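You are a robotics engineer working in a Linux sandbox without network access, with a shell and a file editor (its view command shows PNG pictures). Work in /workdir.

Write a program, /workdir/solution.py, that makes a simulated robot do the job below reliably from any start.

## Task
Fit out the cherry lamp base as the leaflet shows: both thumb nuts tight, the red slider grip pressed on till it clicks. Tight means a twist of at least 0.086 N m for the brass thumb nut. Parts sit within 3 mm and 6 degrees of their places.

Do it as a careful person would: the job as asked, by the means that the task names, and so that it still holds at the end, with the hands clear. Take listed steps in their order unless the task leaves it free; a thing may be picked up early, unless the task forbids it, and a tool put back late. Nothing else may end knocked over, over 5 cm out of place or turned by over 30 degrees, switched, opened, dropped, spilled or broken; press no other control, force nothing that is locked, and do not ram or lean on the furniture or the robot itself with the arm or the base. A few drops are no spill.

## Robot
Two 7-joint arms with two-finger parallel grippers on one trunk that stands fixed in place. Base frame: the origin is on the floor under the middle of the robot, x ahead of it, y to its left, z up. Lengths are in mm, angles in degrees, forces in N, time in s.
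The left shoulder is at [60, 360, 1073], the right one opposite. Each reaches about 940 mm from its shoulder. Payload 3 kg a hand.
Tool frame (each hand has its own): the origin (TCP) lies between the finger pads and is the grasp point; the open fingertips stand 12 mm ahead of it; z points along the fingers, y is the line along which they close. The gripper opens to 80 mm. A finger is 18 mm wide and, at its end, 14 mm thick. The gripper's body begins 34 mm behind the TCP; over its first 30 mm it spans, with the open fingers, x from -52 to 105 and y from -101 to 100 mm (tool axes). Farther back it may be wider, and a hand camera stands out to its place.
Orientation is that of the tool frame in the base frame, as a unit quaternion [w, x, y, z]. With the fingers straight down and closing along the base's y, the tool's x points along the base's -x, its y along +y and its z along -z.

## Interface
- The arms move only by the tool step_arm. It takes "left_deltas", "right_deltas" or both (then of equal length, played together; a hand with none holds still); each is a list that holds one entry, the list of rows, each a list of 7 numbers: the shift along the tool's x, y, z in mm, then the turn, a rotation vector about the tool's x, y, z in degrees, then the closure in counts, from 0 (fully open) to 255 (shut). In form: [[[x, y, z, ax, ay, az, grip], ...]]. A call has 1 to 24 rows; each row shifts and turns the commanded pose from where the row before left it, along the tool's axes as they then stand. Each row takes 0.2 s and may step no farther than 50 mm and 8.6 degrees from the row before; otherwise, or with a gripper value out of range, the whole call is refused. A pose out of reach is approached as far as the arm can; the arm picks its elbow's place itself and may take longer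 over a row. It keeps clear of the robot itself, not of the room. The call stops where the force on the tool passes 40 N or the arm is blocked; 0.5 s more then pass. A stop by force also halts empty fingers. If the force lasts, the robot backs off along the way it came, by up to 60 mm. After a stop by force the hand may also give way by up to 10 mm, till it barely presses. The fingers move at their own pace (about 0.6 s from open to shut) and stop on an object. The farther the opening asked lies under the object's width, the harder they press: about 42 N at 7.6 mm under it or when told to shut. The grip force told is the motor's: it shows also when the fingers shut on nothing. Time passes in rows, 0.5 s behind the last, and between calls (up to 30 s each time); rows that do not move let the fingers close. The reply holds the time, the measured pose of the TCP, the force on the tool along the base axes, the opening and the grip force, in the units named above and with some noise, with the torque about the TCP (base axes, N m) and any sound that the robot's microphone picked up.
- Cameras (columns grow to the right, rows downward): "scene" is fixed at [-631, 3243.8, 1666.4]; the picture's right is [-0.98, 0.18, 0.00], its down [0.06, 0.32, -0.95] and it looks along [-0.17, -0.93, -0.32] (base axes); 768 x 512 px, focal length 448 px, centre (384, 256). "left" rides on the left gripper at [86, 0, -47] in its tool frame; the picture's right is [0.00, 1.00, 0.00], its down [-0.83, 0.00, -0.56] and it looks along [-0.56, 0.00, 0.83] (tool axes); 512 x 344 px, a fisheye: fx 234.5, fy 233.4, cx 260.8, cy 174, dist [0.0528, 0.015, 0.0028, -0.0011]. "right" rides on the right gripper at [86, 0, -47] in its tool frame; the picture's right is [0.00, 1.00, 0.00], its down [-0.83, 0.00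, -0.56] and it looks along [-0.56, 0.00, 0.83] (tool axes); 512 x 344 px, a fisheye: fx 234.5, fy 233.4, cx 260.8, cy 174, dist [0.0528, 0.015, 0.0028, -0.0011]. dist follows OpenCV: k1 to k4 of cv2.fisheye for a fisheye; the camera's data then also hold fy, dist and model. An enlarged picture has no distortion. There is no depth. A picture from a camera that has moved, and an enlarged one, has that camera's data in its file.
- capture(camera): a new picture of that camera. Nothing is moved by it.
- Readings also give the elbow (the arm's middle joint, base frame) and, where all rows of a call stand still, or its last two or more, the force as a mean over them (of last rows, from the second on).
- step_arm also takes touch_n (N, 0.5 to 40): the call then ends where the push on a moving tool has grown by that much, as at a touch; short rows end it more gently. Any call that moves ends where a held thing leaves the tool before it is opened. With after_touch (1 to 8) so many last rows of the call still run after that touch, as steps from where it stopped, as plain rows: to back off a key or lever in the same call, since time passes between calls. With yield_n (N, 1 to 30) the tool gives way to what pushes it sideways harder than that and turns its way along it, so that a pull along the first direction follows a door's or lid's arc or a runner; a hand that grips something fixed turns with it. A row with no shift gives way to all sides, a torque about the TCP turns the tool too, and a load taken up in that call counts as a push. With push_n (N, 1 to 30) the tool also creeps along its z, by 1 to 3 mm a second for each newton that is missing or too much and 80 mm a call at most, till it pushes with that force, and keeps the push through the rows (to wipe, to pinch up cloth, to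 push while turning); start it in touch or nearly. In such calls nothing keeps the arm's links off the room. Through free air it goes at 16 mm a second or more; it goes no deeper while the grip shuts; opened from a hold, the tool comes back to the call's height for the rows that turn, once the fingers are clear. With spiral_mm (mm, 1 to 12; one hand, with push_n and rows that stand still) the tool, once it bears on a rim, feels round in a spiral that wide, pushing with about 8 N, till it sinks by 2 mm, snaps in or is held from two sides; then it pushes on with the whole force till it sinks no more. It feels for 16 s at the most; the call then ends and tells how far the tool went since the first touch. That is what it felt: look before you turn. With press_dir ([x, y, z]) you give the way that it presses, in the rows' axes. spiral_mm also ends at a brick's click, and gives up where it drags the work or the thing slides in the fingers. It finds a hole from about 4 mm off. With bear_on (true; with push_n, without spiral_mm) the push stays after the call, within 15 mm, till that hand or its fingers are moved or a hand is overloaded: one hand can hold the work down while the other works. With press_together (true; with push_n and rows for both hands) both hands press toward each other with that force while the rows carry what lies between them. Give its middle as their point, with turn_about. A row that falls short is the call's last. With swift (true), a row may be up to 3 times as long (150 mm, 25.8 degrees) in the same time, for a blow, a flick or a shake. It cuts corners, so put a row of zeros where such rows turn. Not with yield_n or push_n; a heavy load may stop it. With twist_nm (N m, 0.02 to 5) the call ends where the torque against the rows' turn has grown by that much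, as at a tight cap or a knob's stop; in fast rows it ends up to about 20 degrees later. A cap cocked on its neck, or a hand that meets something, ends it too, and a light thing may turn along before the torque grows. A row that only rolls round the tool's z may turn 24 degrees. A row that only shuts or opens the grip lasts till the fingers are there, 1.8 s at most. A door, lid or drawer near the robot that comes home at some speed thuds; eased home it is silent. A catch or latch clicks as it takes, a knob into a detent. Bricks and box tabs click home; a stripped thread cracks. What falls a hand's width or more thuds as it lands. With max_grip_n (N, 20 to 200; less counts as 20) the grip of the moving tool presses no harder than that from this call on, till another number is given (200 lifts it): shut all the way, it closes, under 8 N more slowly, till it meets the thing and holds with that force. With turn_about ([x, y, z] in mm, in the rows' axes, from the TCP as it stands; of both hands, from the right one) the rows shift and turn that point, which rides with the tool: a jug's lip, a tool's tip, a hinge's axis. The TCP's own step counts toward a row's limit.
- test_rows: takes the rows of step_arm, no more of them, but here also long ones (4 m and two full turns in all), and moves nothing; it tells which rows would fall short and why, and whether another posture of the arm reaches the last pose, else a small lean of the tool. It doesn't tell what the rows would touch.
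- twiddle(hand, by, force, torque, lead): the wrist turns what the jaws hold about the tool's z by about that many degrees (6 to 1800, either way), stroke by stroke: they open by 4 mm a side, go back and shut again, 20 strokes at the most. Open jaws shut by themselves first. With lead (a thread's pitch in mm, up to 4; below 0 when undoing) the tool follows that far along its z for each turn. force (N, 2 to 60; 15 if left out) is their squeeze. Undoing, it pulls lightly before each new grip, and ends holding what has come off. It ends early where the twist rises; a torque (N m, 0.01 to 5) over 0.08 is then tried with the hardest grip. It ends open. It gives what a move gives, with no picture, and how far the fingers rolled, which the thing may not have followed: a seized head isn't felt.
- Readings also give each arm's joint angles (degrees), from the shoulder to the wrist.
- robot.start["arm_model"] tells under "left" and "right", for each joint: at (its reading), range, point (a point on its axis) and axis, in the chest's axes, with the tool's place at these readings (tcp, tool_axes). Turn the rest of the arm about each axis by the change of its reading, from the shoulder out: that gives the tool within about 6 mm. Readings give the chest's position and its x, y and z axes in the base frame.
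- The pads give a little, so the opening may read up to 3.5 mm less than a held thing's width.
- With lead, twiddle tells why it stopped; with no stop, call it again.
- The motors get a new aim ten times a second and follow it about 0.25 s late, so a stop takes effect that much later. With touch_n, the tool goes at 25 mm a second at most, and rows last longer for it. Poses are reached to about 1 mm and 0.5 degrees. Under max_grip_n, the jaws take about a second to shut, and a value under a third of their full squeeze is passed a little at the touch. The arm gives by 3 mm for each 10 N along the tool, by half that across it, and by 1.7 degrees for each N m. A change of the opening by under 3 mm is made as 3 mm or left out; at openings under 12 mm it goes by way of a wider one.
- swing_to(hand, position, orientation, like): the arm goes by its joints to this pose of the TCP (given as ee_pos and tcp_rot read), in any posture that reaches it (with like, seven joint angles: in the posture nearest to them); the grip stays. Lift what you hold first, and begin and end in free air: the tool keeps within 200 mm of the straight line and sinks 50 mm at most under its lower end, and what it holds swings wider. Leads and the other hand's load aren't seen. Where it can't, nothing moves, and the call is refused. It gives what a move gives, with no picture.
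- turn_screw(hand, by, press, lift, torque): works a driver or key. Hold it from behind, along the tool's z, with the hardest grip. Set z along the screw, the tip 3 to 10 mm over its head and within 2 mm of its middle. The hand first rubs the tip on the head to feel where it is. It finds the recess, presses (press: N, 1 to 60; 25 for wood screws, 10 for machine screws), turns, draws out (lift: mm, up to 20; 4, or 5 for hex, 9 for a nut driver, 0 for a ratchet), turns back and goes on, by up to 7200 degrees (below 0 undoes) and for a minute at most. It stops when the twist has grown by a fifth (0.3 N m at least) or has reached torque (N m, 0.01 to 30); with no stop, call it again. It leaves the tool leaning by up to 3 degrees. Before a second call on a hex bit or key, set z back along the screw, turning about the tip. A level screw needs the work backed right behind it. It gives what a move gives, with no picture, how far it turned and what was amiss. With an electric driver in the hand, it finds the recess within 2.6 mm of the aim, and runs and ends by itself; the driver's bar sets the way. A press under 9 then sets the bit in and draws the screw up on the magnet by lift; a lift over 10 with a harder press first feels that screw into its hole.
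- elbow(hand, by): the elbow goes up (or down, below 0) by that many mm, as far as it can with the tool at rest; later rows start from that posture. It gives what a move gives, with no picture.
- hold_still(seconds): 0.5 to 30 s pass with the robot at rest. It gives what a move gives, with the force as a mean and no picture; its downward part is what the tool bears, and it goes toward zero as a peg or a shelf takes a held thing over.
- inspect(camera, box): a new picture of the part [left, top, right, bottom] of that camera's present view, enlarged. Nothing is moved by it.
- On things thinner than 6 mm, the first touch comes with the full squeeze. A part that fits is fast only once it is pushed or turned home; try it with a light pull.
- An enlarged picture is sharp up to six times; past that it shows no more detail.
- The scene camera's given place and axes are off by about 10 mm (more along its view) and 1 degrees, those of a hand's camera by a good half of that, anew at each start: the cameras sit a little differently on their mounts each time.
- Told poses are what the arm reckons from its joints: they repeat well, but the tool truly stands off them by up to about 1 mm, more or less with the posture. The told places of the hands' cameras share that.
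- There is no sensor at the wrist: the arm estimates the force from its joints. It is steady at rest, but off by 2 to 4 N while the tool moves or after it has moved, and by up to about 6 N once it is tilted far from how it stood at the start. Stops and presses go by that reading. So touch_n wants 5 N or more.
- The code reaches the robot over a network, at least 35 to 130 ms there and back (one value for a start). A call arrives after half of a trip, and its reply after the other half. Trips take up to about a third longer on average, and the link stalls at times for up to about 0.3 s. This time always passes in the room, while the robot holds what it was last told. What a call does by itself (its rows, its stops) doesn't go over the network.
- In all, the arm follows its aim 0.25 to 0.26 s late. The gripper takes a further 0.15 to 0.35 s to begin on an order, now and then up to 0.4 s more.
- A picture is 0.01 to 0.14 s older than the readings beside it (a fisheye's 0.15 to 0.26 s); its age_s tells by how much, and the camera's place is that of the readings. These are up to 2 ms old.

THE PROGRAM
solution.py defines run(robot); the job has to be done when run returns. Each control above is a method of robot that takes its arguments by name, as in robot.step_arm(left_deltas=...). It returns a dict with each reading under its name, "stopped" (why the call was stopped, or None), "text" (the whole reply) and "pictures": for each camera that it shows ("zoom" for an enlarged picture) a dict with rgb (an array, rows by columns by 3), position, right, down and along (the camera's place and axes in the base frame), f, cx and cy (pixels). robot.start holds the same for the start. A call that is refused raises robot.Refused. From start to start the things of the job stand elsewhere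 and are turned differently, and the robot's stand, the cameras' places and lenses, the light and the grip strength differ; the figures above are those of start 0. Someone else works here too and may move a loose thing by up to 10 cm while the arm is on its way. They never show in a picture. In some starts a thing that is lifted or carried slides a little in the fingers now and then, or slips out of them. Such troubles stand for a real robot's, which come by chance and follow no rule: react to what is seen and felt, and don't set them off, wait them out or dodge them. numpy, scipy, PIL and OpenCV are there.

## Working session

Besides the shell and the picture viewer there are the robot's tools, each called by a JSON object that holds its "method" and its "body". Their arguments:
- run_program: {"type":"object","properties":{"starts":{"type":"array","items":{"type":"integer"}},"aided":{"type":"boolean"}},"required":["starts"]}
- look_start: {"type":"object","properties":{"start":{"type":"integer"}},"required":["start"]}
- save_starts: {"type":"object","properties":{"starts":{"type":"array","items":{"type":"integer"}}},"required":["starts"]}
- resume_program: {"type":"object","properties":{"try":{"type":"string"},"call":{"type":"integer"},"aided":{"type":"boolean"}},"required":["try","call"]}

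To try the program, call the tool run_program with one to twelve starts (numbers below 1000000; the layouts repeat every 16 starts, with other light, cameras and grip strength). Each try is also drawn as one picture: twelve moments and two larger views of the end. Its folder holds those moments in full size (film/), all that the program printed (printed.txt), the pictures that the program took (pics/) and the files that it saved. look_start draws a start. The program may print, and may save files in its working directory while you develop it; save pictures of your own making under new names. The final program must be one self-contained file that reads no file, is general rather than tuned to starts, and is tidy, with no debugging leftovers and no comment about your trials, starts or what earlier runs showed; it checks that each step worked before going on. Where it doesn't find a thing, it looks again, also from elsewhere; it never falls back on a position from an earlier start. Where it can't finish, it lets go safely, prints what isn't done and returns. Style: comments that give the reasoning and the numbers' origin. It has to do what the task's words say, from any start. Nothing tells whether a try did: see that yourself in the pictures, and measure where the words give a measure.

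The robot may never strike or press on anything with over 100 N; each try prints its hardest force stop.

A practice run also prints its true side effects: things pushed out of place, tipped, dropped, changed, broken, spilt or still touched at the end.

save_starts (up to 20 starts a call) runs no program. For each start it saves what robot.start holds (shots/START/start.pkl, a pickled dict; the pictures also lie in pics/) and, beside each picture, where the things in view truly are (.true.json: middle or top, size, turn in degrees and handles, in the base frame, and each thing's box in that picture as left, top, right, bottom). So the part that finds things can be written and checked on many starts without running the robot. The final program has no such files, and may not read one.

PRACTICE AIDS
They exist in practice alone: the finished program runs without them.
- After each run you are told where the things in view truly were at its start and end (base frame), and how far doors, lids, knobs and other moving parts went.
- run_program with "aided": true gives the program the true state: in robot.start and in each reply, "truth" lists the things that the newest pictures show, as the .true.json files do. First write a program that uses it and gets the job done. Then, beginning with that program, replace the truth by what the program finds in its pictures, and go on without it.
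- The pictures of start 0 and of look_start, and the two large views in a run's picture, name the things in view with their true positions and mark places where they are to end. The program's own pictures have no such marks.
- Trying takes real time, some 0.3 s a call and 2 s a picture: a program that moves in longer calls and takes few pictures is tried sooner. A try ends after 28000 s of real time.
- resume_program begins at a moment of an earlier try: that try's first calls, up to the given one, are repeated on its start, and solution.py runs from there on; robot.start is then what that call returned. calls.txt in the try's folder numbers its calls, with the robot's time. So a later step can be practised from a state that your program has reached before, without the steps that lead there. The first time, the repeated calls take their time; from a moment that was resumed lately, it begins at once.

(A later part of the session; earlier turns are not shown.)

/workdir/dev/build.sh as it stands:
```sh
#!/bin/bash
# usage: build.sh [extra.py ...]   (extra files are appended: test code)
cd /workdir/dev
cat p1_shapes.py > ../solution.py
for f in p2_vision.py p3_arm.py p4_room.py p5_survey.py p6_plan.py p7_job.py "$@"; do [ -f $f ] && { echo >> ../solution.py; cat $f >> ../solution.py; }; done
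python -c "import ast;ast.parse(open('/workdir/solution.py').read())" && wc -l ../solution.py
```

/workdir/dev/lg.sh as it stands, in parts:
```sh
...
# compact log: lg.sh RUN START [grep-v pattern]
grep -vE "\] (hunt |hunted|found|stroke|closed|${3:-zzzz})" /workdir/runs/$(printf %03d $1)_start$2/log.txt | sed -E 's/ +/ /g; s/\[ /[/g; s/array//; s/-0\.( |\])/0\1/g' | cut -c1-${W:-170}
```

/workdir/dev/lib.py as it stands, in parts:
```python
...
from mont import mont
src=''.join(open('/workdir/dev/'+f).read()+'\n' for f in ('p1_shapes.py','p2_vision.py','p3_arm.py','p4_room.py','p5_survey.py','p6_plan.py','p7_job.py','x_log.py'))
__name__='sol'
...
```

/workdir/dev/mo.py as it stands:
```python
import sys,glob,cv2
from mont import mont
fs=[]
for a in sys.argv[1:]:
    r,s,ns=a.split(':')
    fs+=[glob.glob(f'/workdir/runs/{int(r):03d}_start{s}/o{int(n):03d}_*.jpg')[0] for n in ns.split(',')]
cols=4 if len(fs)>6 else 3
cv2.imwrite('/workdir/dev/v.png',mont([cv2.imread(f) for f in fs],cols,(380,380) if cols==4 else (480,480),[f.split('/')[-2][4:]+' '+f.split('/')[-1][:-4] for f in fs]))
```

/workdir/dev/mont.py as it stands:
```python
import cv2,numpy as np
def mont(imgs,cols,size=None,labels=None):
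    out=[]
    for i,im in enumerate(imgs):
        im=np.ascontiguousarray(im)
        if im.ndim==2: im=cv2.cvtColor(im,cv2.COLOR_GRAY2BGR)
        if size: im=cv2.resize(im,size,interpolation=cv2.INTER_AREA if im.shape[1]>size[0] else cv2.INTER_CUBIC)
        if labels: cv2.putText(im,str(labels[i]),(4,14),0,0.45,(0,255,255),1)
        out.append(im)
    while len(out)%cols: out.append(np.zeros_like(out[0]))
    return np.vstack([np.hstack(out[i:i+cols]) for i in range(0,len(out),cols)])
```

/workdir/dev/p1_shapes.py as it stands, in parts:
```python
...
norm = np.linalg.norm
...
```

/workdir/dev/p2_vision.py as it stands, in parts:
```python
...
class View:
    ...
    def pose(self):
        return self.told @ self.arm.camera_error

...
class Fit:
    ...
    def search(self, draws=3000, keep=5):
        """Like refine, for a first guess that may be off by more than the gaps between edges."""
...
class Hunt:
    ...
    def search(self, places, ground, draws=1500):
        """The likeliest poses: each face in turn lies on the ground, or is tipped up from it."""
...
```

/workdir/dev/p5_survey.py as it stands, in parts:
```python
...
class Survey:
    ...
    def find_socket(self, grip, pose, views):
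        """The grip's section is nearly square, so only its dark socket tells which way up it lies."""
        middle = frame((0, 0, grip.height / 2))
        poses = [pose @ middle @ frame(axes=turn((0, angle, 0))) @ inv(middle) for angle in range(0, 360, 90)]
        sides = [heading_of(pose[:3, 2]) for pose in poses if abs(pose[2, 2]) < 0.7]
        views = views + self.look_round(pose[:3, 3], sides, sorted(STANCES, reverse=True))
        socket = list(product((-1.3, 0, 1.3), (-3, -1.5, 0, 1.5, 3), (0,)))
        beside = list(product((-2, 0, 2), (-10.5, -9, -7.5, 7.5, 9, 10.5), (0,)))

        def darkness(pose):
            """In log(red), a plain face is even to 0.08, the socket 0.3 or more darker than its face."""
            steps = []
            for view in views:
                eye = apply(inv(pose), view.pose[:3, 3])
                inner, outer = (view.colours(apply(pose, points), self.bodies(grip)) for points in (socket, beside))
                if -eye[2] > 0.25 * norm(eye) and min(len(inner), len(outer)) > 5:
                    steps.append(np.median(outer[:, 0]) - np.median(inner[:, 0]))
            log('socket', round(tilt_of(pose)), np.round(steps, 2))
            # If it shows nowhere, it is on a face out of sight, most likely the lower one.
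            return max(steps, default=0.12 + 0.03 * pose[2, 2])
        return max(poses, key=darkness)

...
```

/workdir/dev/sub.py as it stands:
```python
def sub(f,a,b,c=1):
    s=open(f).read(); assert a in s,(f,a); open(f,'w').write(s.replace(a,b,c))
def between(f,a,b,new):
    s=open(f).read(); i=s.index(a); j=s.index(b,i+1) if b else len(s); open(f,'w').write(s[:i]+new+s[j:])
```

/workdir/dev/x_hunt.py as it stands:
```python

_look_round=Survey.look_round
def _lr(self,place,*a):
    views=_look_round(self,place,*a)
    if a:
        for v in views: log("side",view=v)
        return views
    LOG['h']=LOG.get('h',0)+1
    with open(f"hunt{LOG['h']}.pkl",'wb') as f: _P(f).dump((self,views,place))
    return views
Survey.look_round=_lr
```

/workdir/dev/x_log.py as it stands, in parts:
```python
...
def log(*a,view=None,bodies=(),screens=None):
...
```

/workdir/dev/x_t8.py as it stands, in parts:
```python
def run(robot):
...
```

```bash
cd /workdir/runs; for s in 1 18 36; do echo == $s; grep -E "socket|result|DROPPED|OVER|TROUBLE|plan |HEARD" 049_start$s/log.txt | sed -E 's/ cost .* leans/ leans/; s/yaws.*to / to /' | cut -c1-130 | awk '/socket/{printf "%s", substr($0,index($0,"socket")+6) ";"; next}{print}'; done | head -120
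```

```text
== 1
[59 c53] plan slider grip right merit 14.2 w 26.7 leans 0 0  to seat
[87 c71] OVER SEAT
[94 c74] DROPPED
 178 [0.34 1.04 1.2  1.1  0.94 1.27]; 91 [-0.03  0.04 -0.03]; 2 []; 89 [0.02];[139 c93] result slider grip 72 0.7 [639.03 -31.84 753.   152.8   92.52  -1.07] 178
[139 c93] plan slider grip right merit -6.3 w 11.9 leans 34 48  to (array([ 652., -367.]), 99)
[194 c125] plan slider grip right merit 0.5 w 11.9 leans 20 48  to (array([ 702., -347.]), 22)
 2 []; 88 [0.01 0.04]; 178 [ 0.04 -0.09  0.01  0.02 -0.03 -0.01]; 92 [0.04 0.  ];[293 c175] result slider grip 69 0.68 [ 703.47 -346.94  740.3     0.      0.    -60.14] 0
[293 c175] plan slider grip right merit 14.1 w 11.9 leans 0 0  to seat
[315 c193] OVER SEAT
[320 c195] DROPPED
 180 [0.61 0.86 1.18 1.33 0.79 1.16]; 90 [ 0.04 -0.02]; 0 []; 90 [ 0.   -0.01];[377 c216] result slider grip 62 0.64 [ 714.82 -168.09  799.51  179.16   16.25    0.53] 180
[377 c216] plan slider grip right merit -4.8 w 11.9 leans 33 48  to (array([ 652., -367.]), 99)
[433 c251] plan slider grip right merit 0.5 w 11.9 leans 20 48  to (array([ 702., -347.]), 22)
 2 []; 89 [-0.01 -0.06]; 178 [ 0.03 -0.1   0.01  0.   -0.01 -0.  ]; 91 [0.09 0.02];[533 c303] result slider grip 67 0.67 [ 704.25 -347.76  740.3     0.      0.    -56.6 ] 0
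[533 c303] plan slider grip right merit 14.0 w 11.9 leans 0 0  to seat
[556 c322] OVER SEAT
[559 c324] DROPPED
[575 c336] result slider grip 0
 179 [0.54 0.93 1.4  0.68 0.97 1.13]; 89 [-0.02  0.01]; 1 []; 91 [ 0.05 -0.  ];[698 c399] result slider grip 61 0.63 [ 536.49 -141.77  752.87  131.48 -121.72    0.59] 179
[698 c399] plan slider grip right merit -5.1 w 11.9 leans 33 48  to (array([ 652., -367.]), 99)
[751 c431] plan slider grip right merit 0.5 w 11.9 leans 20 48  to (array([ 702., -347.]), 22)
 1 []; 89 [ 0.05 -0.05]; 179 [ 0.02 -0.07  0.   -0.   -0.01 -0.01]; 91 [-0.01  0.01];[851 c484] result slider grip 77 0.73 [ 706.57 -344.42  740.3     0.      0.    -59.54] 0
[851 c484] plan slider grip right merit 14.1 w 11.9 leans 0 0  to seat
[872 c502] OVER SEAT
 2 []; 90 [-0.1   0.02]; 178 [-0.01 -0.01 -0.02 -0.02  0.02 -0.  ]; 90 [-0.01  0.03];[944 c537] result slider grip 29 0.43 [681.77   2.44 740.3    0.     0.    90.09] 0
 1 []; 91 [0.06 0.01]; 179 [-0.01  0.01 -0.02 -0.01 -0.    0.01]; 89 [0.   0.01];[1000 c560] result slider grip 28 0.42 [681.74   2.43 740.3    0.     0.    89.6 ] 0
== 18
[56 c53] plan slider grip right merit 14.2 w 26.7 leans 0 0  to seat
[87 c72] OVER SEAT
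[91 c74] DROPPED
 88 [-0.29  0.29 -0.12  0.44]; 2 []; 92 [0.03]; 178 [-0.   -0.   -0.01 -0.   -0.   -0.01];[142 c94] result slider grip 75 0.68 [ 778.68  -22.65  745.98 -115.28  -17.83 -119.76] 88
[142 c94] plan slider grip right merit 1.7 w 26.7 leans 2 0  to (array([782., -27.]), 90)
[193 c123] plan slider grip right merit -0.6 w 26.7 leans 20 48  to (array([682.,   3.]), 22)
 91 [ 0.01 -0.03]; 179 [-0.01 -0.   -0.   -0.02 -0.01 -0.01]; 89 [ 0.07 -0.03]; 1 [];[297 c178] result slider grip 32 0.41 [682.27   3.14 740.3    0.     0.   131.95] 0
 91 [-0.01  0.01]; 178 [ 0.01  0.04 -0.01 -0.01 -0.01 -0.01]; 89 [ 0.   -0.02]; 2 [];[362 c203] result slider grip 34 0.46 [682.04   3.03 740.3    0.     0.   131.7 ] 0
[362 c203] plan slider grip right merit 14.6 w 11.9 leans 0 0  to seat
[396 c223] result slider grip 0
 92 [0.02 0.02]; 178 [ 0.05  0.02 -0.   -0.01 -0.03 -0.01]; 88 [ 0.08 -0.05]; 2 [];[520 c287] result slider grip 45 0.48 [754.75  31.58 740.3    0.     0.   141.04] 0
[520 c287] plan slider grip right merit 13.8 w 26.7 leans 0 0  to seat
[552 c309] OVER SEAT
[556 c311]    HEARD: thud
[556 c311] DROPPED
 90 [0.52 0.71]; 2 []; 90 [0.03 0.02]; 178 [ 0.01  0.01 -0.01 -0.01 -0.   -0.01];[609 c333] result slider grip 84 0.67 [ 696.17 -372.88  746.36  -79.72  -62.87  -81.42] 90
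[609 c333] plan slider grip right merit 1.6 w 26.7 leans 2 0  to (array([ 662., -368.]), 90)
[656 c362] plan slider grip right merit -0.7 w 26.7 leans 28 48  to (array([ 662., -368.]), 14)
 1 []; 91 [0.03 0.02]; 179 [ 0.09 -0.04  0.   -0.01 -0.   -0.01]; 89 [ 0.02 -0.01];[750 c415] result slider grip 65 0.66 [ 662.39 -366.24  740.3    -0.     -0.   -121.33] 0
[750 c415] plan slider grip right merit 13.8 w 26.7 leans 0 0  to seat
[774 c435] OVER SEAT
[779 c437] DROPPED
[796 c449] result slider grip 0
 90 [-0.11 -0.08]; 0 []; 90 [-0.03  0.02]; 180 [ 0.05 -0.1  -0.01 -0.11 -0.01 -0.  ];[903 c509] result slider grip 85 0.68 [ 607.39 -350.96  740.3    -0.     -0.   -170.76] 0
[903 c509] plan slider grip right merit 10.0 w 11.9 leans 0 0  to (array([ 662., -368.]), 0)
[945 c538] plan slider grip right merit 14.7 w 11.9 leans 0 0  to seat
[964 c557] OVER SEAT
 91 [0.02 0.  ]; 179 [ 0.13  0.    0.01  0.01 -0.02 -0.02]; 89 [ 0.05 -0.03]; 1 [];[1035 c592] result slider grip 85 0.65 [ 662.28 -297.01  740.3     0.      0.     90.6 ] 0
== 36
[60 c53] plan slider grip right merit 14.7 w 11.9 leans 0 0  to seat
[92 c72] OVER SEAT
[97 c74]    HEARD: thud, thud
[97 c74] DROPPED
[115 c86] result slider grip 0
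[252 c183] result slider grip 0
[297 c198] result slider grip 0
[341 c213] result slider grip 0
[387 c228] result slider grip 0
[431 c243] result slider grip 0
[473 c258] result slider grip 0
[521 c275] result slider grip 0
[564 c290] result slider grip 0
[564 c290] TROUBLE the slider grip is not to be seen
[606 c304] result slider grip 0
[739 c401] result slider grip 0
[780 c416] result slider grip 0
[821 c431] result slider grip 0
[866 c446] result slider grip 0
[906 c461] result slider grip 0
[947 c476] result slider grip 0
[993 c493] result slider grip 0
[1034 c508] result slider grip 0
[1034 c508] TROUBLE the slider grip is not to be seen
[1075 c522] result slider grip 0
[1210 c619] result slider grip 0
[1253 c634] result slider grip 0
[1294 c649] result slider grip 0
[1336 c664] result slider grip 0
[1377 c679] result slider grip 0
[1418 c694] result slider grip 0
[1465 c711] result slider grip 0
[1507 c726] result slider grip 0
[1507 c726] TROUBLE the slider grip is not to be seen
```

```bash
cd /workdir/dev && python - <<'EOF'
from sub import *
f='p5_survey.py'
sub(f,'''        def darkness(pose):
            """In log(red), a plain face is even to 0.08, the socket 0.3 or more darker than its face."""''','''        def contrast(pose):
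            """In log(red), a plain face is even to 0.1; the socket stands out from its face by 0.3 or more."""''')
sub(f,'''            return max(steps, default=0.12 + 0.03 * pose[2, 2])
        return max(poses, key=darkness)''','''            return norm(steps) / np.sqrt(len(steps)) if steps else 0.13 + 0.03 * pose[2, 2]
        return max(poses, key=contrast)''')
sub(f,"so only its dark socket tells","so only its socket tells")
EOF
cd ../runs; python - <<'EOF'
import glob,re,numpy as np,collections
by=collections.defaultdict(list)
for f in sorted(glob.glob('04[017]_*/log.txt')+glob.glob('039_*/log.txt')):
    for l in open(f):
        m=re.search(r' check (.*?) ([\d.]+) \[(.*?)\] (True|False)',l)
        if m: by[m.group(1)].append((float(m.group(2)),m.group(4)=='True'))
for k,v in by.items(): print(k,len(v),sorted(v)[:8],'coloured',np.mean([c for _,c in v]).round(2))
by=collections.defaultdict(list)
for f in sorted(glob.glob('04[017]_*/log.txt')+glob.glob('039_*/log.txt')):
    for l in open(f):
        m=re.search(r'TROUBLE (.*)',l)
        if m: by[re.sub(r'[-\d.]+','#',m.group(1))[:70]].append(f[:3]+':'+f[9:11])
for k,v in by.items(): print(k,dict(collections.Counter(v)))
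EOF
```

```text
pocket liner 41 [(0.3, False), (0.31, True), (0.31, True), (0.32, False), (0.33, False), (0.33, True), (0.34, True), (0.35, False)] coloured 0.85
dimmer module 41 [(0.53, True), (0.54, True), (0.56, True), (0.57, True), (0.57, True), (0.57, True), (0.58, True), (0.58, True)] coloured 1.0
dimmer insert 41 [(0.7, True), (0.72, True), (0.73, True), (0.73, True), (0.75, True), (0.75, True), (0.75, True), (0.75, True)] coloured 1.0
switch plate 40 [(0.53, True), (0.54, True), (0.57, True), (0.58, True), (0.58, True), (0.58, True), (0.59, True), (0.59, True)] coloured 1.0
thumb nut 81 [(0.55, True), (0.64, True), (0.65, True), (0.65, True), (0.66, True), (0.67, True), (0.67, True), (0.67, True)] coloured 1.0
slider grip 39 [(0.64, True), (0.64, True), (0.64, True), (0.64, True), (0.64, True), (0.65, True), (0.65, True), (0.66, True)] coloured 1.0
pierced dome 38 [(0.45, True), (0.46, True), (0.47, True), (0.47, True), (0.49, True), (0.49, True), (0.49, True), (0.49, True)] coloured 1.0
the switch plate has slipped out of the fingers {'039:34': 1, '041:74': 1}
the slider grip does not go into its place {'039:34': 2}
the fingers closed to # mm on the pocket liner, not to # {'039:43': 1}
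the fingers landed # mm too high at the pocket liner {'039:47': 1, '041:66': 1}
no hand has the room and the reach to take the thumb nut {'039:48': 1, '040:57': 4}
the thumb nut does not sit in the fingers as it should {'039:49': 1, '040:61': 1}
the right hand was stopped on its way up: stopped in row # (right hand {'039:51': 1, '040:57': 3, '040:59': 1, '041:70': 1, '041:73': 1, '047:63': 1, '047:83': 1}
the fingers closed to # mm on the dimmer insert, not to # {'039:51': 1}
the right arm has no clear way to [ # #  #] {'040:53': 1, '047:82': 1}
the left hand was stopped on its way up: stopped in row # (left hand): {'040:56': 1, '040:59': 1, '041:64': 1, '047:84': 1}
the switch plate does not go into its place {'040:56': 1, '047:78': 1}
the thumb nut was lost while turning it: the grip shut on nothing {'040:57': 1}
the right arm was stopped on its way: stopped (right hand): the held t {'040:57': 1, '040:60': 2, '041:64': 1}
the fingers closed to # mm on the thumb nut, not to # {'040:57': 4, '047:77': 1}
the thumb nut is never where it was seen {'040:57': 1}
the left arm was stopped on its way: stopped (left hand): the held thi {'041:64': 2, '047:76': 1, '047:84': 1}
the pocket liner is not to be seen {'041:66': 7}
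the fingers landed # mm too high at the dimmer module {'041:70': 1}
the pocket liner is not seen to sit in its place {'047:63': 1, '047:66': 1, '047:76': 1}
the pierced dome is never where it was seen {'047:63': 7}
the slider grip is not to be seen {'047:76': 7}
the fingers closed to # mm on the slider grip, not to # {'047:82': 1}
no grasp on the slider grip leaves room at its seat {'047:82': 2}
the left arm has no clear way to [#  # #] {'047:84': 1}
```

```bash
cd /workdir/dev && grep " check pocket" ../runs/047_*/log.txt | cut -c9-140; python - <<'EOF'
import glob,re,subprocess
a=[]
for s in (63,66,76,77,80,81):
    l=[l for l in open(f'/workdir/runs/047_start{s}/log.txt') if ' check pocket' in l][0]
    a.append(f"47:{s}:{l.split('#')[1].strip()}")
subprocess.run(['python','mo.py',*a])
EOF
```

```text
047_start63/log.txt:[148 c138] check pocket liner 0.31 [-0.21  0.28 -0.51 -0.34 -0.46  0.07] True #6
047_start66/log.txt:[276 c180] check pocket liner 0.31 [ 0.03  0.42 -0.54 -0.09 -0.63  0.37] True #17
047_start75/log.txt:[169 c141] check pocket liner 0.33 [-0.12 -0.25  0.62  0.24 -0.23 -0.51] True #10
047_start76/log.txt:[150 c140] check pocket liner 0.3 [ 0.06  0.08 -0.35  0.2   0.03  0.78] False #11
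047_start77/log.txt:[108 c93] check pocket liner 0.39 [-0.36 -0.18  0.03  0.1   0.1  -0.23] False #6
047_start78/log.txt:[159 c138] check pocket liner 0.47 [ 0.12 -0.11  0.04 -0.21  0.34  0.39] True #6
047_start79/log.txt:[163 c145] check pocket liner 0.44 [-0.67 -0.56 -0.05  0.4  -0.52 -0.08] True #7
047_start80/log.txt:[165 c126] check pocket liner 0.35 [-0.18  0.31  0.4  -0.51 -0.32  0.25] True #9
047_start81/log.txt:[106 c95] check pocket liner 0.46 [ 0.34 -0.33 -0.26 -0.06 -0.04  0.01] True #6
047_start82/log.txt:[169 c135] check pocket liner 0.36 [-0.    0.66  0.7  -0.48  0.53 -0.2 ] True #10
047_start83/log.txt:[200 c143] check pocket liner 0.46 [-0.04 -0.17  0.07 -0.18 -0.36 -0.24] True #13
047_start84/log.txt:[1129 c536] check pocket liner 0.41 [ 0.12 -0.44 -0.18  0.59  0.11 -0.6 ] True #49
```

View /workdir/dev/v.png

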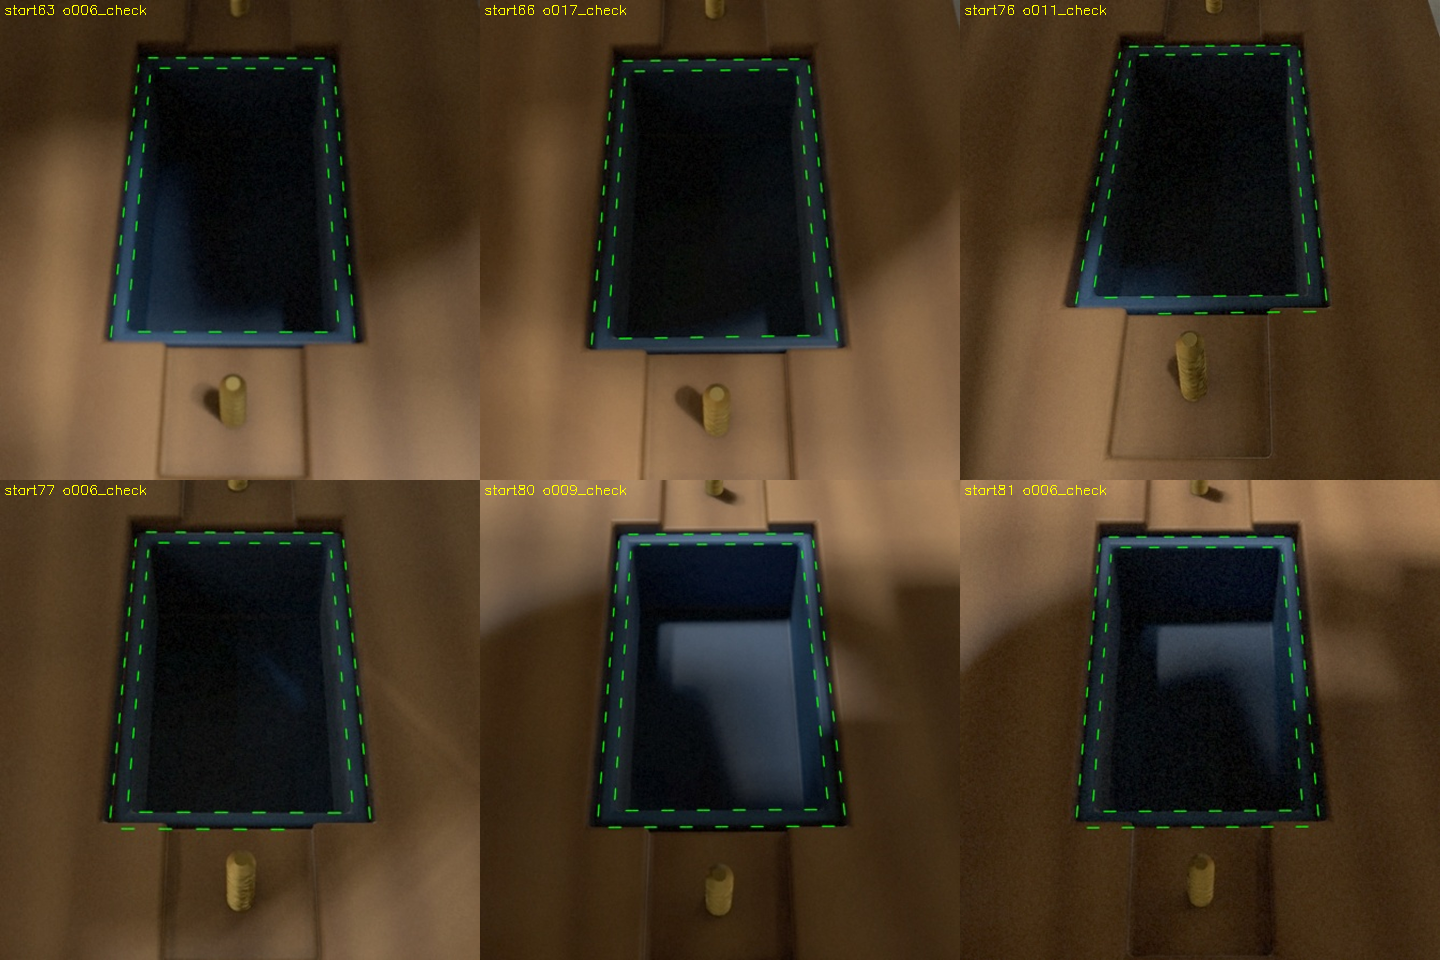

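```bash
cd /workdir/dev && rm -f ../runs/047_start63/hunt*.pkl ../runs/047_start76/hunt*.pkl ../runs/047_start82/hunt*.pkl ../runs/049_*/hunt*.pkl; ./build.sh x_log.py x_hunt.py; df -h /workdir | tail -1
```

```text
2371 ../solution.py
/dev/vda        252G   21G   61G  26% /
```

{"method": "run_program", "body": {"starts": [85,86,87,88,89,90,91,92,93,94,95,96]}}

```text
start 85: the program ran to its end; ended at 1019 s after 515 calls; force stops 0; side effects: none; picture: runs/050_start85/film.png
truly, at the start (base frame, mm): cherry lamp base middle [841.0, -190.0, 785.0], turned -92.0 degrees; pocket liner middle [794.0, 37.0, 753.0], turned 43.0 degrees; dimmer module middle [672.0, -20.0, 760.0], turned -29.0 degrees; dimmer insert middle [683.0, -118.0, 745.0], turned -134.0 degrees; stepped switch plate middle [842.0, -412.0, 756.0], turned 0.0 degrees; pierced dome middle [695.0, -432.0, 758.0], turned 160.0 degrees; brass thumb nut middle [635.0, -190.0, 745.0], turned 18.0 degrees; brass thumb nut middle [658.0, -312.0, 745.0], turned -138.0 degrees; slider grip middle [722.0, -206.0, 746.0], turned -102.0 degrees; dusting brush middle [712.0, 160.0, 775.0], turned -90.0 degrees; small buffing block middle [637.0, 200.0, 758.0], turned -84.0 degrees; filler wax stick middle [702.0, 220.0, 771.0], turned -90.0 degrees; sealed polish flask middle [762.0, 215.0, 776.0], turned -90.0 degrees; sealed wax pot middle [837.0, 210.0, 757.0], turned -90.0 degrees; care caddy middle [761.0, 375.0, 755.0], turned -90.0 degrees
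truly, at the end (base frame, mm): cherry lamp base middle [838.0, -190.0, 785.0], turned -92.0 degrees; pocket liner middle [812.0, -190.0, 769.0], turned -92.0 degrees; dimmer module middle [812.0, -190.0, 783.0], turned 88.0 degrees; dimmer insert middle [812.0, -189.0, 791.0], turned -92.0 degrees; stepped switch plate middle [812.0, -189.0, 790.0], turned -92.0 degrees; pierced dome middle [888.0, -192.0, 804.0], turned 159.0 degrees; brass thumb nut middle [814.0, -143.0, 799.0], turned 78.0 degrees; brass thumb nut middle [811.0, -235.0, 799.0], turned -98.0 degrees; slider grip middle [812.0, -190.0, 804.0], turned -92.0 degrees
Setback: the fingers closed to 0.0 mm on the pocket liner, not to 42.6.
Setback: the right hand was stopped on its way up: stopped in row 5 (right hand): the held thing left the tool; the commanded pose is now the measured one.
The lamp base is fitted out.

start 86: the program ran to its end; ended at 965 s after 514 calls; force stops 0; side effects: none; picture: runs/050_start86/film.png
truly, at the start (base frame, mm): cherry lamp base middle [735.0, -233.0, 785.0], turned -95.0 degrees; pocket liner middle [858.0, -23.0, 753.0], turned -151.0 degrees; dimmer module middle [782.0, 59.0, 760.0], turned -172.0 degrees; dimmer insert middle [622.0, -34.0, 745.0], turned 10.0 degrees; stepped switch plate middle [792.0, -462.0, 756.0], turned 0.0 degrees; pierced dome middle [596.0, -170.0, 758.0], turned -156.0 degrees; brass thumb nut middle [587.0, -387.0, 745.0], turned -111.0 degrees; brass thumb nut middle [612.0, -428.0, 745.0], turned -47.0 degrees; slider grip middle [703.0, -26.0, 746.0], turned 55.0 degrees; dusting brush middle [662.0, 110.0, 775.0], turned -90.0 degrees; filler wax stick middle [652.0, 170.0, 771.0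], turned -90.0 degrees; sealed polish flask middle [712.0, 165.0, 776.0], turned -90.0 degrees; small buffing block middle [587.0, 150.0, 758.0], turned -84.0 degrees; sealed wax pot middle [787.0, 160.0, 757.0], turned -90.0 degrees; care caddy middle [711.0, 325.0, 755.0], turned -90.0 degrees
truly, at the end (base frame, mm): cherry lamp base middle [732.0, -233.0, 785.0], turned -96.0 degrees; pocket liner middle [707.0, -231.0, 769.0], turned -96.0 degrees; dimmer module middle [706.0, -230.0, 783.0], turned -96.0 degrees; dimmer insert middle [706.0, -230.0, 791.0], turned 85.0 degrees; stepped switch plate middle [707.0, -231.0, 790.0], turned 85.0 degrees; pierced dome middle [782.0, -238.0, 804.0], turned -162.0 degrees; brass thumb nut middle [711.0, -185.0, 799.0], turned -63.0 degrees; brass thumb nut middle [702.0, -276.0, 799.0], turned -23.0 degrees; slider grip middle [706.0, -230.0, 804.0], turned 84.0 degrees
Setback: the right hand was stopped on its way up: stopped in row 5 (right hand): the held thing left the tool; the commanded pose is now the measured one.
The lamp base is fitted out.

start 87: the program ran to its end; ended at 1035 s after 551 calls; force stops 0; side effects: none; picture: runs/050_start87/film.png
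truly, at the start (base frame, mm): cherry lamp base middle [746.0, -162.0, 785.0], turned -92.0 degrees; pocket liner middle [584.0, -29.0, 753.0], turned -168.0 degrees; dimmer module middle [810.0, 84.0, 760.0], turned -97.0 degrees; dimmer insert middle [659.0, -460.0, 745.0], turned 41.0 degrees; stepped switch plate middle [792.0, -409.0, 756.0], turned 6.0 degrees; pierced dome middle [589.0, -234.0, 758.0], turned -33.0 degrees; brass thumb nut middle [751.0, 6.0, 745.0], turned 87.0 degrees; brass thumb nut middle [675.0, -398.0, 745.0], turned -67.0 degrees; slider grip middle [566.0, -90.0, 746.0], turned -141.0 degrees; small buffing block middle [587.0, 200.0, 758.0], turned -84.0 degrees; dusting brush middle [662.0, 160.0, 775.0], turned -90.0 degrees; filler wax stick middle [652.0, 220.0, 771.0], turned -90.0 degrees; sealed polish flask middle [712.0, 215.0, 776.0], turned -90.0 degrees; sealed wax pot middle [787.0, 210.0, 757.0], turned -90.0 degrees; care caddy middle [711.0, 375.0, 755.0], turned -90.0 degrees
truly, at the end (base frame, mm): cherry lamp base middle [745.0, -163.0, 785.0], turned -92.0 degrees; pocket liner middle [719.0, -161.0, 769.0], turned -92.0 degrees; dimmer module middle [719.0, -163.0, 783.0], turned -92.0 degrees; dimmer insert middle [719.0, -163.0, 791.0], turned -92.0 degrees; stepped switch plate middle [719.0, -163.0, 790.0], turned 88.0 degrees; pierced dome middle [795.0, -164.0, 804.0], turned -34.0 degrees; brass thumb nut middle [717.0, -208.0, 799.0], turned 45.0 degrees; brass thumb nut middle [720.0, -116.0, 799.0], turned -40.0 degrees; slider grip middle [719.0, -163.0, 804.0], turned -92.0 degrees
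Setback: the fingers closed to 0.0 mm on the dimmer module, not to 24.1.
The lamp base is fitted out.

start 88: the program ran to its end; ended at 869 s after 455 calls; force stops 0; side effects: none; picture: runs/050_start88/film.png
truly, at the start (base frame, mm): cherry lamp base middle [803.0, -196.0, 785.0], turned -91.0 degrees; pocket liner middle [824.0, 60.0, 753.0], turned -65.0 degrees; dimmer module middle [716.0, 73.0, 760.0], turned -17.0 degrees; dimmer insert middle [603.0, 54.0, 745.0], turned -3.0 degrees; stepped switch plate middle [792.0, -412.0, 756.0], turned 0.0 degrees; pierced dome middle [589.0, -227.0, 758.0], turned -58.0 degrees; brass thumb nut middle [597.0, -287.0, 745.0], turned 169.0 degrees; brass thumb nut middle [636.0, -66.0, 745.0], turned -149.0 degrees; slider grip middle [675.0, -132.0, 746.0], turned 52.0 degrees; dusting brush middle [662.0, 160.0, 775.0], turned -90.0 degrees; filler wax stick middle [652.0, 220.0, 771.0], turned -90.0 degrees; small buffing block middle [587.0, 200.0, 758.0], turned -84.0 degrees; sealed polish flask middle [712.0, 215.0, 776.0], turned -90.0 degrees; sealed wax pot middle [787.0, 210.0, 757.0], turned -90.0 degrees; care caddy middle [711.0, 375.0, 755.0], turned -90.0 degrees
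truly, at the end (base frame, mm): cherry lamp base middle [801.0, -197.0, 785.0], turned -91.0 degrees; pocket liner middle [776.0, -197.0, 769.0], turned -91.0 degrees; dimmer module middle [775.0, -196.0, 783.0], turned 89.0 degrees; dimmer insert middle [775.0, -197.0, 791.0], turned 89.0 degrees; stepped switch plate middle [776.0, -197.0, 790.0], turned 89.0 degrees; pierced dome middle [851.0, -198.0, 804.0], turned -59.0 degrees; brass thumb nut middle [774.0, -242.0, 799.0], turned -108.0 degrees; brass thumb nut middle [776.0, -150.0, 799.0], turned -107.0 degrees; slider grip middle [775.0, -196.0, 804.0], turned 89.0 degrees
The lamp base is fitted out.

start 89: the program ran to its end; ended at 995 s after 565 calls; force stops 0; side effects: none; picture: runs/050_start89/film.png
truly, at the start (base frame, mm): cherry lamp base middle [763.0, -189.0, 785.0], turned -89.0 degrees; pocket liner middle [858.0, 10.0, 753.0], turned 128.0 degrees; dimmer module middle [663.0, 14.0, 760.0], turned -28.0 degrees; dimmer insert middle [593.0, -112.0, 745.0], turned 132.0 degrees; stepped switch plate middle [790.0, -411.0, 756.0], turned -1.0 degrees; pierced dome middle [644.0, -379.0, 758.0], turned -75.0 degrees; brass thumb nut middle [595.0, -262.0, 745.0], turned 98.0 degrees; slider grip middle [788.0, 44.0, 746.0], turned -162.0 degrees; dusting brush middle [662.0, 160.0, 775.0], turned -90.0 degrees; filler wax stick middle [652.0, 220.0, 771.0], turned -90.0 degrees; small buffing block middle [587.0, 200.0, 758.0], turned -84.0 degrees; sealed polish flask middle [712.0, 215.0, 776.0], turned -90.0 degrees; sealed wax pot middle [787.0, 210.0, 757.0], turned -90.0 degrees; care caddy middle [711.0, 375.0, 755.0], turned -90.0 degrees
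truly, at the end (base frame, mm): cherry lamp base middle [761.0, -190.0, 785.0], turned -88.0 degrees; pocket liner middle [735.0, -190.0, 769.0], turned 92.0 degrees; dimmer module middle [735.0, -189.0, 783.0], turned -88.0 degrees; dimmer insert middle [735.0, -190.0, 791.0], turned 91.0 degrees; stepped switch plate middle [735.0, -190.0, 790.0], turned -89.0 degrees; pierced dome middle [811.0, -188.0, 804.0], turned -73.0 degrees; brass thumb nut middle [736.0, -236.0, 799.0], turned 178.0 degrees; brass thumb nut middle [734.0, -144.0, 799.0], turned 154.0 degrees; slider grip middle [735.0, -189.0, 804.0], turned 91.0 degrees
The lamp base is fitted out.

start 90: the program ran to its end; ended at 1133 s after 576 calls; force stops 0; side effects: none; picture: runs/050_start90/film.png
truly, at the start (base frame, mm): cherry lamp base middle [803.0, -171.0, 785.0], turned -94.0 degrees; pocket liner middle [870.0, 132.0, 753.0], turned -44.0 degrees; dimmer module middle [747.0, 68.0, 760.0], turned 59.0 degrees; dimmer insert middle [635.0, -120.0, 745.0], turned -101.0 degrees; stepped switch plate middle [842.0, -412.0, 756.0], turned 0.0 degrees; pierced dome middle [579.0, -228.0, 758.0], turned 96.0 degrees; brass thumb nut middle [636.0, -48.0, 745.0], turned 174.0 degrees; brass thumb nut middle [738.0, -370.0, 745.0], turned 144.0 degrees; slider grip middle [635.0, -303.0, 746.0], turned 128.0 degrees; dusting brush middle [712.0, 160.0, 775.0], turned -90.0 degrees; filler wax stick middle [702.0, 220.0, 771.0], turned -90.0 degrees; sealed polish flask middle [762.0, 215.0, 776.0], turned -90.0 degrees; small buffing block middle [637.0, 200.0, 758.0], turned -84.0 degrees; sealed wax pot middle [837.0, 210.0, 757.0], turned -90.0 degrees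; care caddy middle [761.0, 375.0, 755.0], turned -90.0 degrees
truly, at the end (base frame, mm): cherry lamp base middle [802.0, -171.0, 785.0], turned -94.0 degrees; pocket liner middle [776.0, -169.0, 769.0], turned -94.0 degrees; dimmer module middle [776.0, -169.0, 783.0], turned 86.0 degrees; dimmer insert middle [776.0, -170.0, 791.0], turned -94.0 degrees; stepped switch plate middle [776.0, -169.0, 790.0], turned -94.0 degrees; pierced dome middle [853.0, -175.0, 804.0], turned 93.0 degrees; brass thumb nut middle [779.0, -123.0, 799.0], turned -145.0 degrees; brass thumb nut middle [773.0, -215.0, 799.0], turned 139.0 degrees; slider grip middle [776.0, -169.0, 804.0], turned 86.0 degrees
Setback: the pocket liner is not seen to sit in its place.
Setback: the switch plate has slipped out of the fingers.
Setback: the switch plate does not sit in the fingers as it should.
The lamp base is fitted out.

start 91: the program ran to its end; ended at 928 s after 509 calls; force stops 0; side effects: none; picture: runs/050_start91/film.png
truly, at the start (base frame, mm): cherry lamp base middle [772.0, -190.0, 785.0], turned -90.0 degrees; pocket liner middle [761.0, 131.0, 753.0], turned 176.0 degrees; dimmer module middle [771.0, 15.0, 760.0], turned -143.0 degrees; dimmer insert middle [880.0, 117.0, 745.0], turned -66.0 degrees; stepped switch plate middle [792.0, -412.0, 756.0], turned 0.0 degrees; pierced dome middle [613.0, -343.0, 758.0], turned -161.0 degrees; brass thumb nut middle [602.0, -178.0, 745.0], turned 70.0 degrees; slider grip middle [636.0, -253.0, 746.0], turned -78.0 degrees
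truly, at the end (base frame, mm): cherry lamp base middle [770.0, -190.0, 785.0], turned -90.0 degrees; pocket liner middle [744.0, -190.0, 769.0], turned 90.0 degrees; dimmer module middle [743.0, -190.0, 783.0], turned -90.0 degrees; dimmer insert middle [743.0, -190.0, 791.0], turned -90.0 degrees; stepped switch plate middle [744.0, -190.0, 790.0], turned -90.0 degrees; pierced dome middle [820.0, -191.0, 804.0], turned -165.0 degrees; brass thumb nut middle [743.0, -144.0, 799.0], turned 118.0 degrees; brass thumb nut middle [744.0, -236.0, 799.0], turned 85.0 degrees; slider grip middle [743.0, -190.0, 804.0], turned -90.0 degrees
The lamp base is fitted out.

start 92: the program ran to its end; ended at 1023 s after 561 calls; force stops 0; side effects: none; picture: runs/050_start92/film.png
truly, at the start (base frame, mm): cherry lamp base middle [750.0, -204.0, 785.0], turned -84.0 degrees; pocket liner middle [714.0, 90.0, 753.0], turned 65.0 degrees; dimmer module middle [591.0, 68.0, 760.0], turned 79.0 degrees; dimmer insert middle [879.0, 102.0, 745.0], turned 126.0 degrees; stepped switch plate middle [791.0, -416.0, 756.0], turned -4.0 degrees; pierced dome middle [585.0, -276.0, 758.0], turned 42.0 degrees; brass thumb nut middle [589.0, -19.0, 745.0], turned 99.0 degrees; brass thumb nut middle [754.0, -485.0, 745.0], turned -73.0 degrees; slider grip middle [850.0, -33.0, 746.0], turned 84.0 degrees; dusting brush middle [662.0, 160.0, 775.0], turned -90.0 degrees; filler wax stick middle [652.0, 220.0, 771.0], turned -90.0 degrees; sealed polish flask middle [712.0, 215.0, 776.0], turned -90.0 degrees; small buffing block middle [587.0, 200.0, 758.0], turned -84.0 degrees; sealed wax pot middle [787.0, 210.0, 757.0], turned -90.0 degrees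; care caddy middle [711.0, 375.0, 755.0], turned -90.0 degrees
truly, at the end (base frame, mm): cherry lamp base middle [748.0, -204.0, 785.0], turned -84.0 degrees; pocket liner middle [723.0, -207.0, 769.0], turned -84.0 degrees; dimmer module middle [723.0, -207.0, 783.0], turned -84.0 degrees; dimmer insert middle [723.0, -207.0, 791.0], turned -84.0 degrees; stepped switch plate middle [723.0, -206.0, 790.0], turned -84.0 degrees; pierced dome middle [798.0, -199.0, 804.0], turned 48.0 degrees; brass thumb nut middle [717.0, -161.0, 799.0], turned 150.0 degrees; brass thumb nut middle [727.0, -253.0, 799.0], turned 50.0 degrees; slider grip middle [723.0, -207.0, 804.0], turned -84.0 degrees
The lamp base is fitted out.

start 93: the program ran to its end; ended at 880 s after 457 calls; force stops 0; side effects: none; picture: runs/050_start93/film.png
truly, at the start (base frame, mm): cherry lamp base middle [757.0, 320.0, 785.0], turned -43.0 degrees; pocket liner middle [506.0, 294.0, 753.0], turned -18.0 degrees; dimmer module middle [554.0, 472.0, 760.0], turned -85.0 degrees; dimmer insert middle [427.0, 398.0, 745.0], turned -119.0 degrees; stepped switch plate middle [922.0, 198.0, 756.0], turned 45.0 degrees; pierced dome middle [838.0, 48.0, 758.0], turned -150.0 degrees; brass thumb nut middle [733.0, 163.0, 745.0], turned -168.0 degrees; brass thumb nut middle [768.0, 114.0, 745.0], turned 43.0 degrees; slider grip middle [661.0, 119.0, 746.0], turned -11.0 degrees; dusting brush middle [426.0, 511.0, 775.0], turned -45.0 degrees; filler wax stick middle [376.0, 546.0, 771.0], turned -45.0 degrees; sealed polish flask middle [422.0, 585.0, 776.0], turned -45.0 degrees; small buffing block middle [344.0, 486.0, 758.0], turned -39.0 degrees;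 sealed wax pot middle [479.0, 634.0, 757.0], turned -45.0 degrees; leaflet middle [833.0, 543.0, 873.0], turned -44.0 degrees
truly, at the end (base frame, mm): cherry lamp base middle [756.0, 319.0, 785.0], turned -43.0 degrees; pocket liner middle [738.0, 301.0, 769.0], turned -43.0 degrees; dimmer module middle [738.0, 301.0, 783.0], turned 136.0 degrees; dimmer insert middle [737.0, 301.0, 791.0], turned 136.0 degrees; stepped switch plate middle [738.0, 301.0, 790.0], turned 136.0 degrees; pierced dome middle [791.0, 356.0, 804.0], turned -88.0 degrees; brass thumb nut middle [772.0, 269.0, 799.0], turned -132.0 degrees; brass thumb nut middle [705.0, 332.0, 799.0], turned 50.0 degrees; slider grip middle [738.0, 301.0, 804.0], turned -44.0 degrees; dusting brush middle [426.0, 511.0, 775.0], turned -45.0 degrees; filler wax stick middle [376.0, 546.0, 771.0], turned -45.0 degrees; sealed polish flask middle [422.0, 585.0, 776.0], turned -45.0 degrees; small buffing block middle [344.0, 486.0, 758.0], turned -39.0 degrees; sealed wax pot middle [479.0, 634.0, 757.0], turned -45.0 degrees; care caddy middle [308.0, 697.0, 755.0], turned -45.0 degrees
The lamp base is fitted out.

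start 94: the program ran to its end; ended at 999 s after 589 calls; force stops 0; side effects: none; picture: runs/050_start94/film.png
truly, at the start (base frame, mm): cherry lamp base middle [751.0, -193.0, 785.0], turned -85.0 degrees; pocket liner middle [821.0, 13.0, 753.0], turned 2.0 degrees; dimmer module middle [722.0, 67.0, 760.0], turned -75.0 degrees; dimmer insert middle [574.0, -2.0, 745.0], turned -84.0 degrees; stepped switch plate middle [792.0, -415.0, 756.0], turned 6.0 degrees; pierced dome middle [575.0, -212.0, 758.0], turned -176.0 degrees; brass thumb nut middle [764.0, -371.0, 745.0], turned 84.0 degrees; brass thumb nut middle [649.0, -507.0, 745.0], turned -170.0 degrees; slider grip middle [664.0, -413.0, 746.0], turned 104.0 degrees; dusting brush middle [662.0, 160.0, 775.0], turned -90.0 degrees; small buffing block middle [587.0, 200.0, 758.0], turned -84.0 degrees; filler wax stick middle [652.0, 220.0, 771.0], turned -90.0 degrees; sealed polish flask middle [712.0, 215.0, 776.0], turned -90.0 degrees
truly, at the end (base frame, mm): cherry lamp base middle [750.0, -193.0, 785.0], turned -85.0 degrees; dimmer module middle [724.0, -195.0, 783.0], turned 95.0 degrees; dimmer insert middle [725.0, -195.0, 791.0], turned -85.0 degrees; stepped switch plate middle [725.0, -195.0, 790.0], turned -86.0 degrees; pierced dome middle [800.0, -189.0, 804.0], turned -171.0 degrees; brass thumb nut middle [728.0, -241.0, 799.0], turned -137.0 degrees; brass thumb nut middle [721.0, -149.0, 799.0], turned 17.0 degrees; slider grip middle [724.0, -195.0, 804.0], turned 93.0 degrees
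Setback: the pocket liner is not seen to sit in its place.
The lamp base is fitted out.

start 95: the program ran to its end; ended at 1465 s after 760 calls; force stops 0; side effects: none; picture: runs/050_start95/film.png
truly, at the start (base frame, mm): cherry lamp base middle [772.0, -163.0, 785.0], turned -90.0 degrees; pocket liner middle [719.0, 83.0, 753.0], turned -172.0 degrees; dimmer module middle [603.0, 86.0, 760.0], turned -168.0 degrees; dimmer insert middle [586.0, -177.0, 745.0], turned 46.0 degrees; stepped switch plate middle [792.0, -412.0, 756.0], turned 0.0 degrees; pierced dome middle [607.0, -321.0, 758.0], turned 137.0 degrees; brass thumb nut middle [897.0, -281.0, 745.0], turned -118.0 degrees; slider grip middle [658.0, -122.0, 746.0], turned -74.0 degrees; dusting brush middle [662.0, 160.0, 775.0], turned -90.0 degrees; filler wax stick middle [652.0, 220.0, 771.0], turned -90.0 degrees; sealed polish flask middle [712.0, 215.0, 776.0], turned -90.0 degrees; small buffing block middle [587.0, 200.0, 758.0], turned -84.0 degrees; sealed wax pot middle [787.0, 210.0, 757.0], turned -90.0 degrees; care caddy middle [711.0, 375.0, 755.0], turned -90.0 degrees
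truly, at the end (base frame, mm): cherry lamp base middle [770.0, -163.0, 785.0], turned -89.0 degrees; dimmer module middle [745.0, -163.0, 783.0], turned 91.0 degrees; dimmer insert middle [745.0, -163.0, 791.0], turned -89.0 degrees; stepped switch plate middle [745.0, -162.0, 790.0], turned -89.0 degrees; pierced dome middle [821.0, -162.0, 804.0], turned 146.0 degrees; brass thumb nut middle [744.0, -117.0, 799.0], turned -81.0 degrees; brass thumb nut middle [745.0, -209.0, 799.0], turned 104.0 degrees; slider grip middle [745.0, -163.0, 804.0], turned -89.0 degrees
Setback: the right hand was stopped on its way up: stopped in row 5 (right hand): the held thing left the tool; the commanded pose is now the measured one.
Setback: the pierced dome is never where it was seen.
The lamp base is fitted out.

start 96: the program ran to its end; ended at 1062 s after 545 calls; force stops 0; side effects: none; picture: runs/050_start96/film.png
truly, at the start (base frame, mm): cherry lamp base middle [742.0, -187.0, 785.0], turned -95.0 degrees; pocket liner middle [785.0, 135.0, 753.0], turned 161.0 degrees; dimmer module middle [673.0, 109.0, 760.0], turned 5.0 degrees; dimmer insert middle [632.0, 46.0, 745.0], turned 11.0 degrees; stepped switch plate middle [790.0, -407.0, 756.0], turned -2.0 degrees; pierced dome middle [568.0, -483.0, 758.0], turned -151.0 degrees; brass thumb nut middle [695.0, 16.0, 745.0], turned 157.0 degrees; brass thumb nut middle [543.0, -110.0, 745.0], turned -111.0 degrees; slider grip middle [609.0, -392.0, 746.0], turned -12.0 degrees
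truly, at the end (base frame, mm): cherry lamp base middle [740.0, -187.0, 785.0], turned -95.0 degrees; pocket liner middle [713.0, -184.0, 769.0], turned 85.0 degrees; dimmer module middle [714.0, -185.0, 783.0], turned -95.0 degrees; dimmer insert middle [714.0, -185.0, 791.0], turned 84.0 degrees; stepped switch plate middle [713.0, -185.0, 790.0], turned 84.0 degrees; pierced dome middle [790.0, -192.0, 804.0], turned -79.0 degrees; brass thumb nut middle [710.0, -231.0, 799.0], turned -115.0 degrees; brass thumb nut middle [718.0, -139.0, 799.0], turned -65.0 degrees; slider grip middle [714.0, -185.0, 804.0], turned 84.0 degrees
Setback: the right hand was stopped on its way up: stopped in row 4 (right hand): the held thing left the tool; the commanded pose is now the measured one.
Setback: the right hand was stopped on its way up: stopped in row 5 (right hand): the held thing left the tool; the commanded pose is now the measured one.
The lamp base is fitted out.
```

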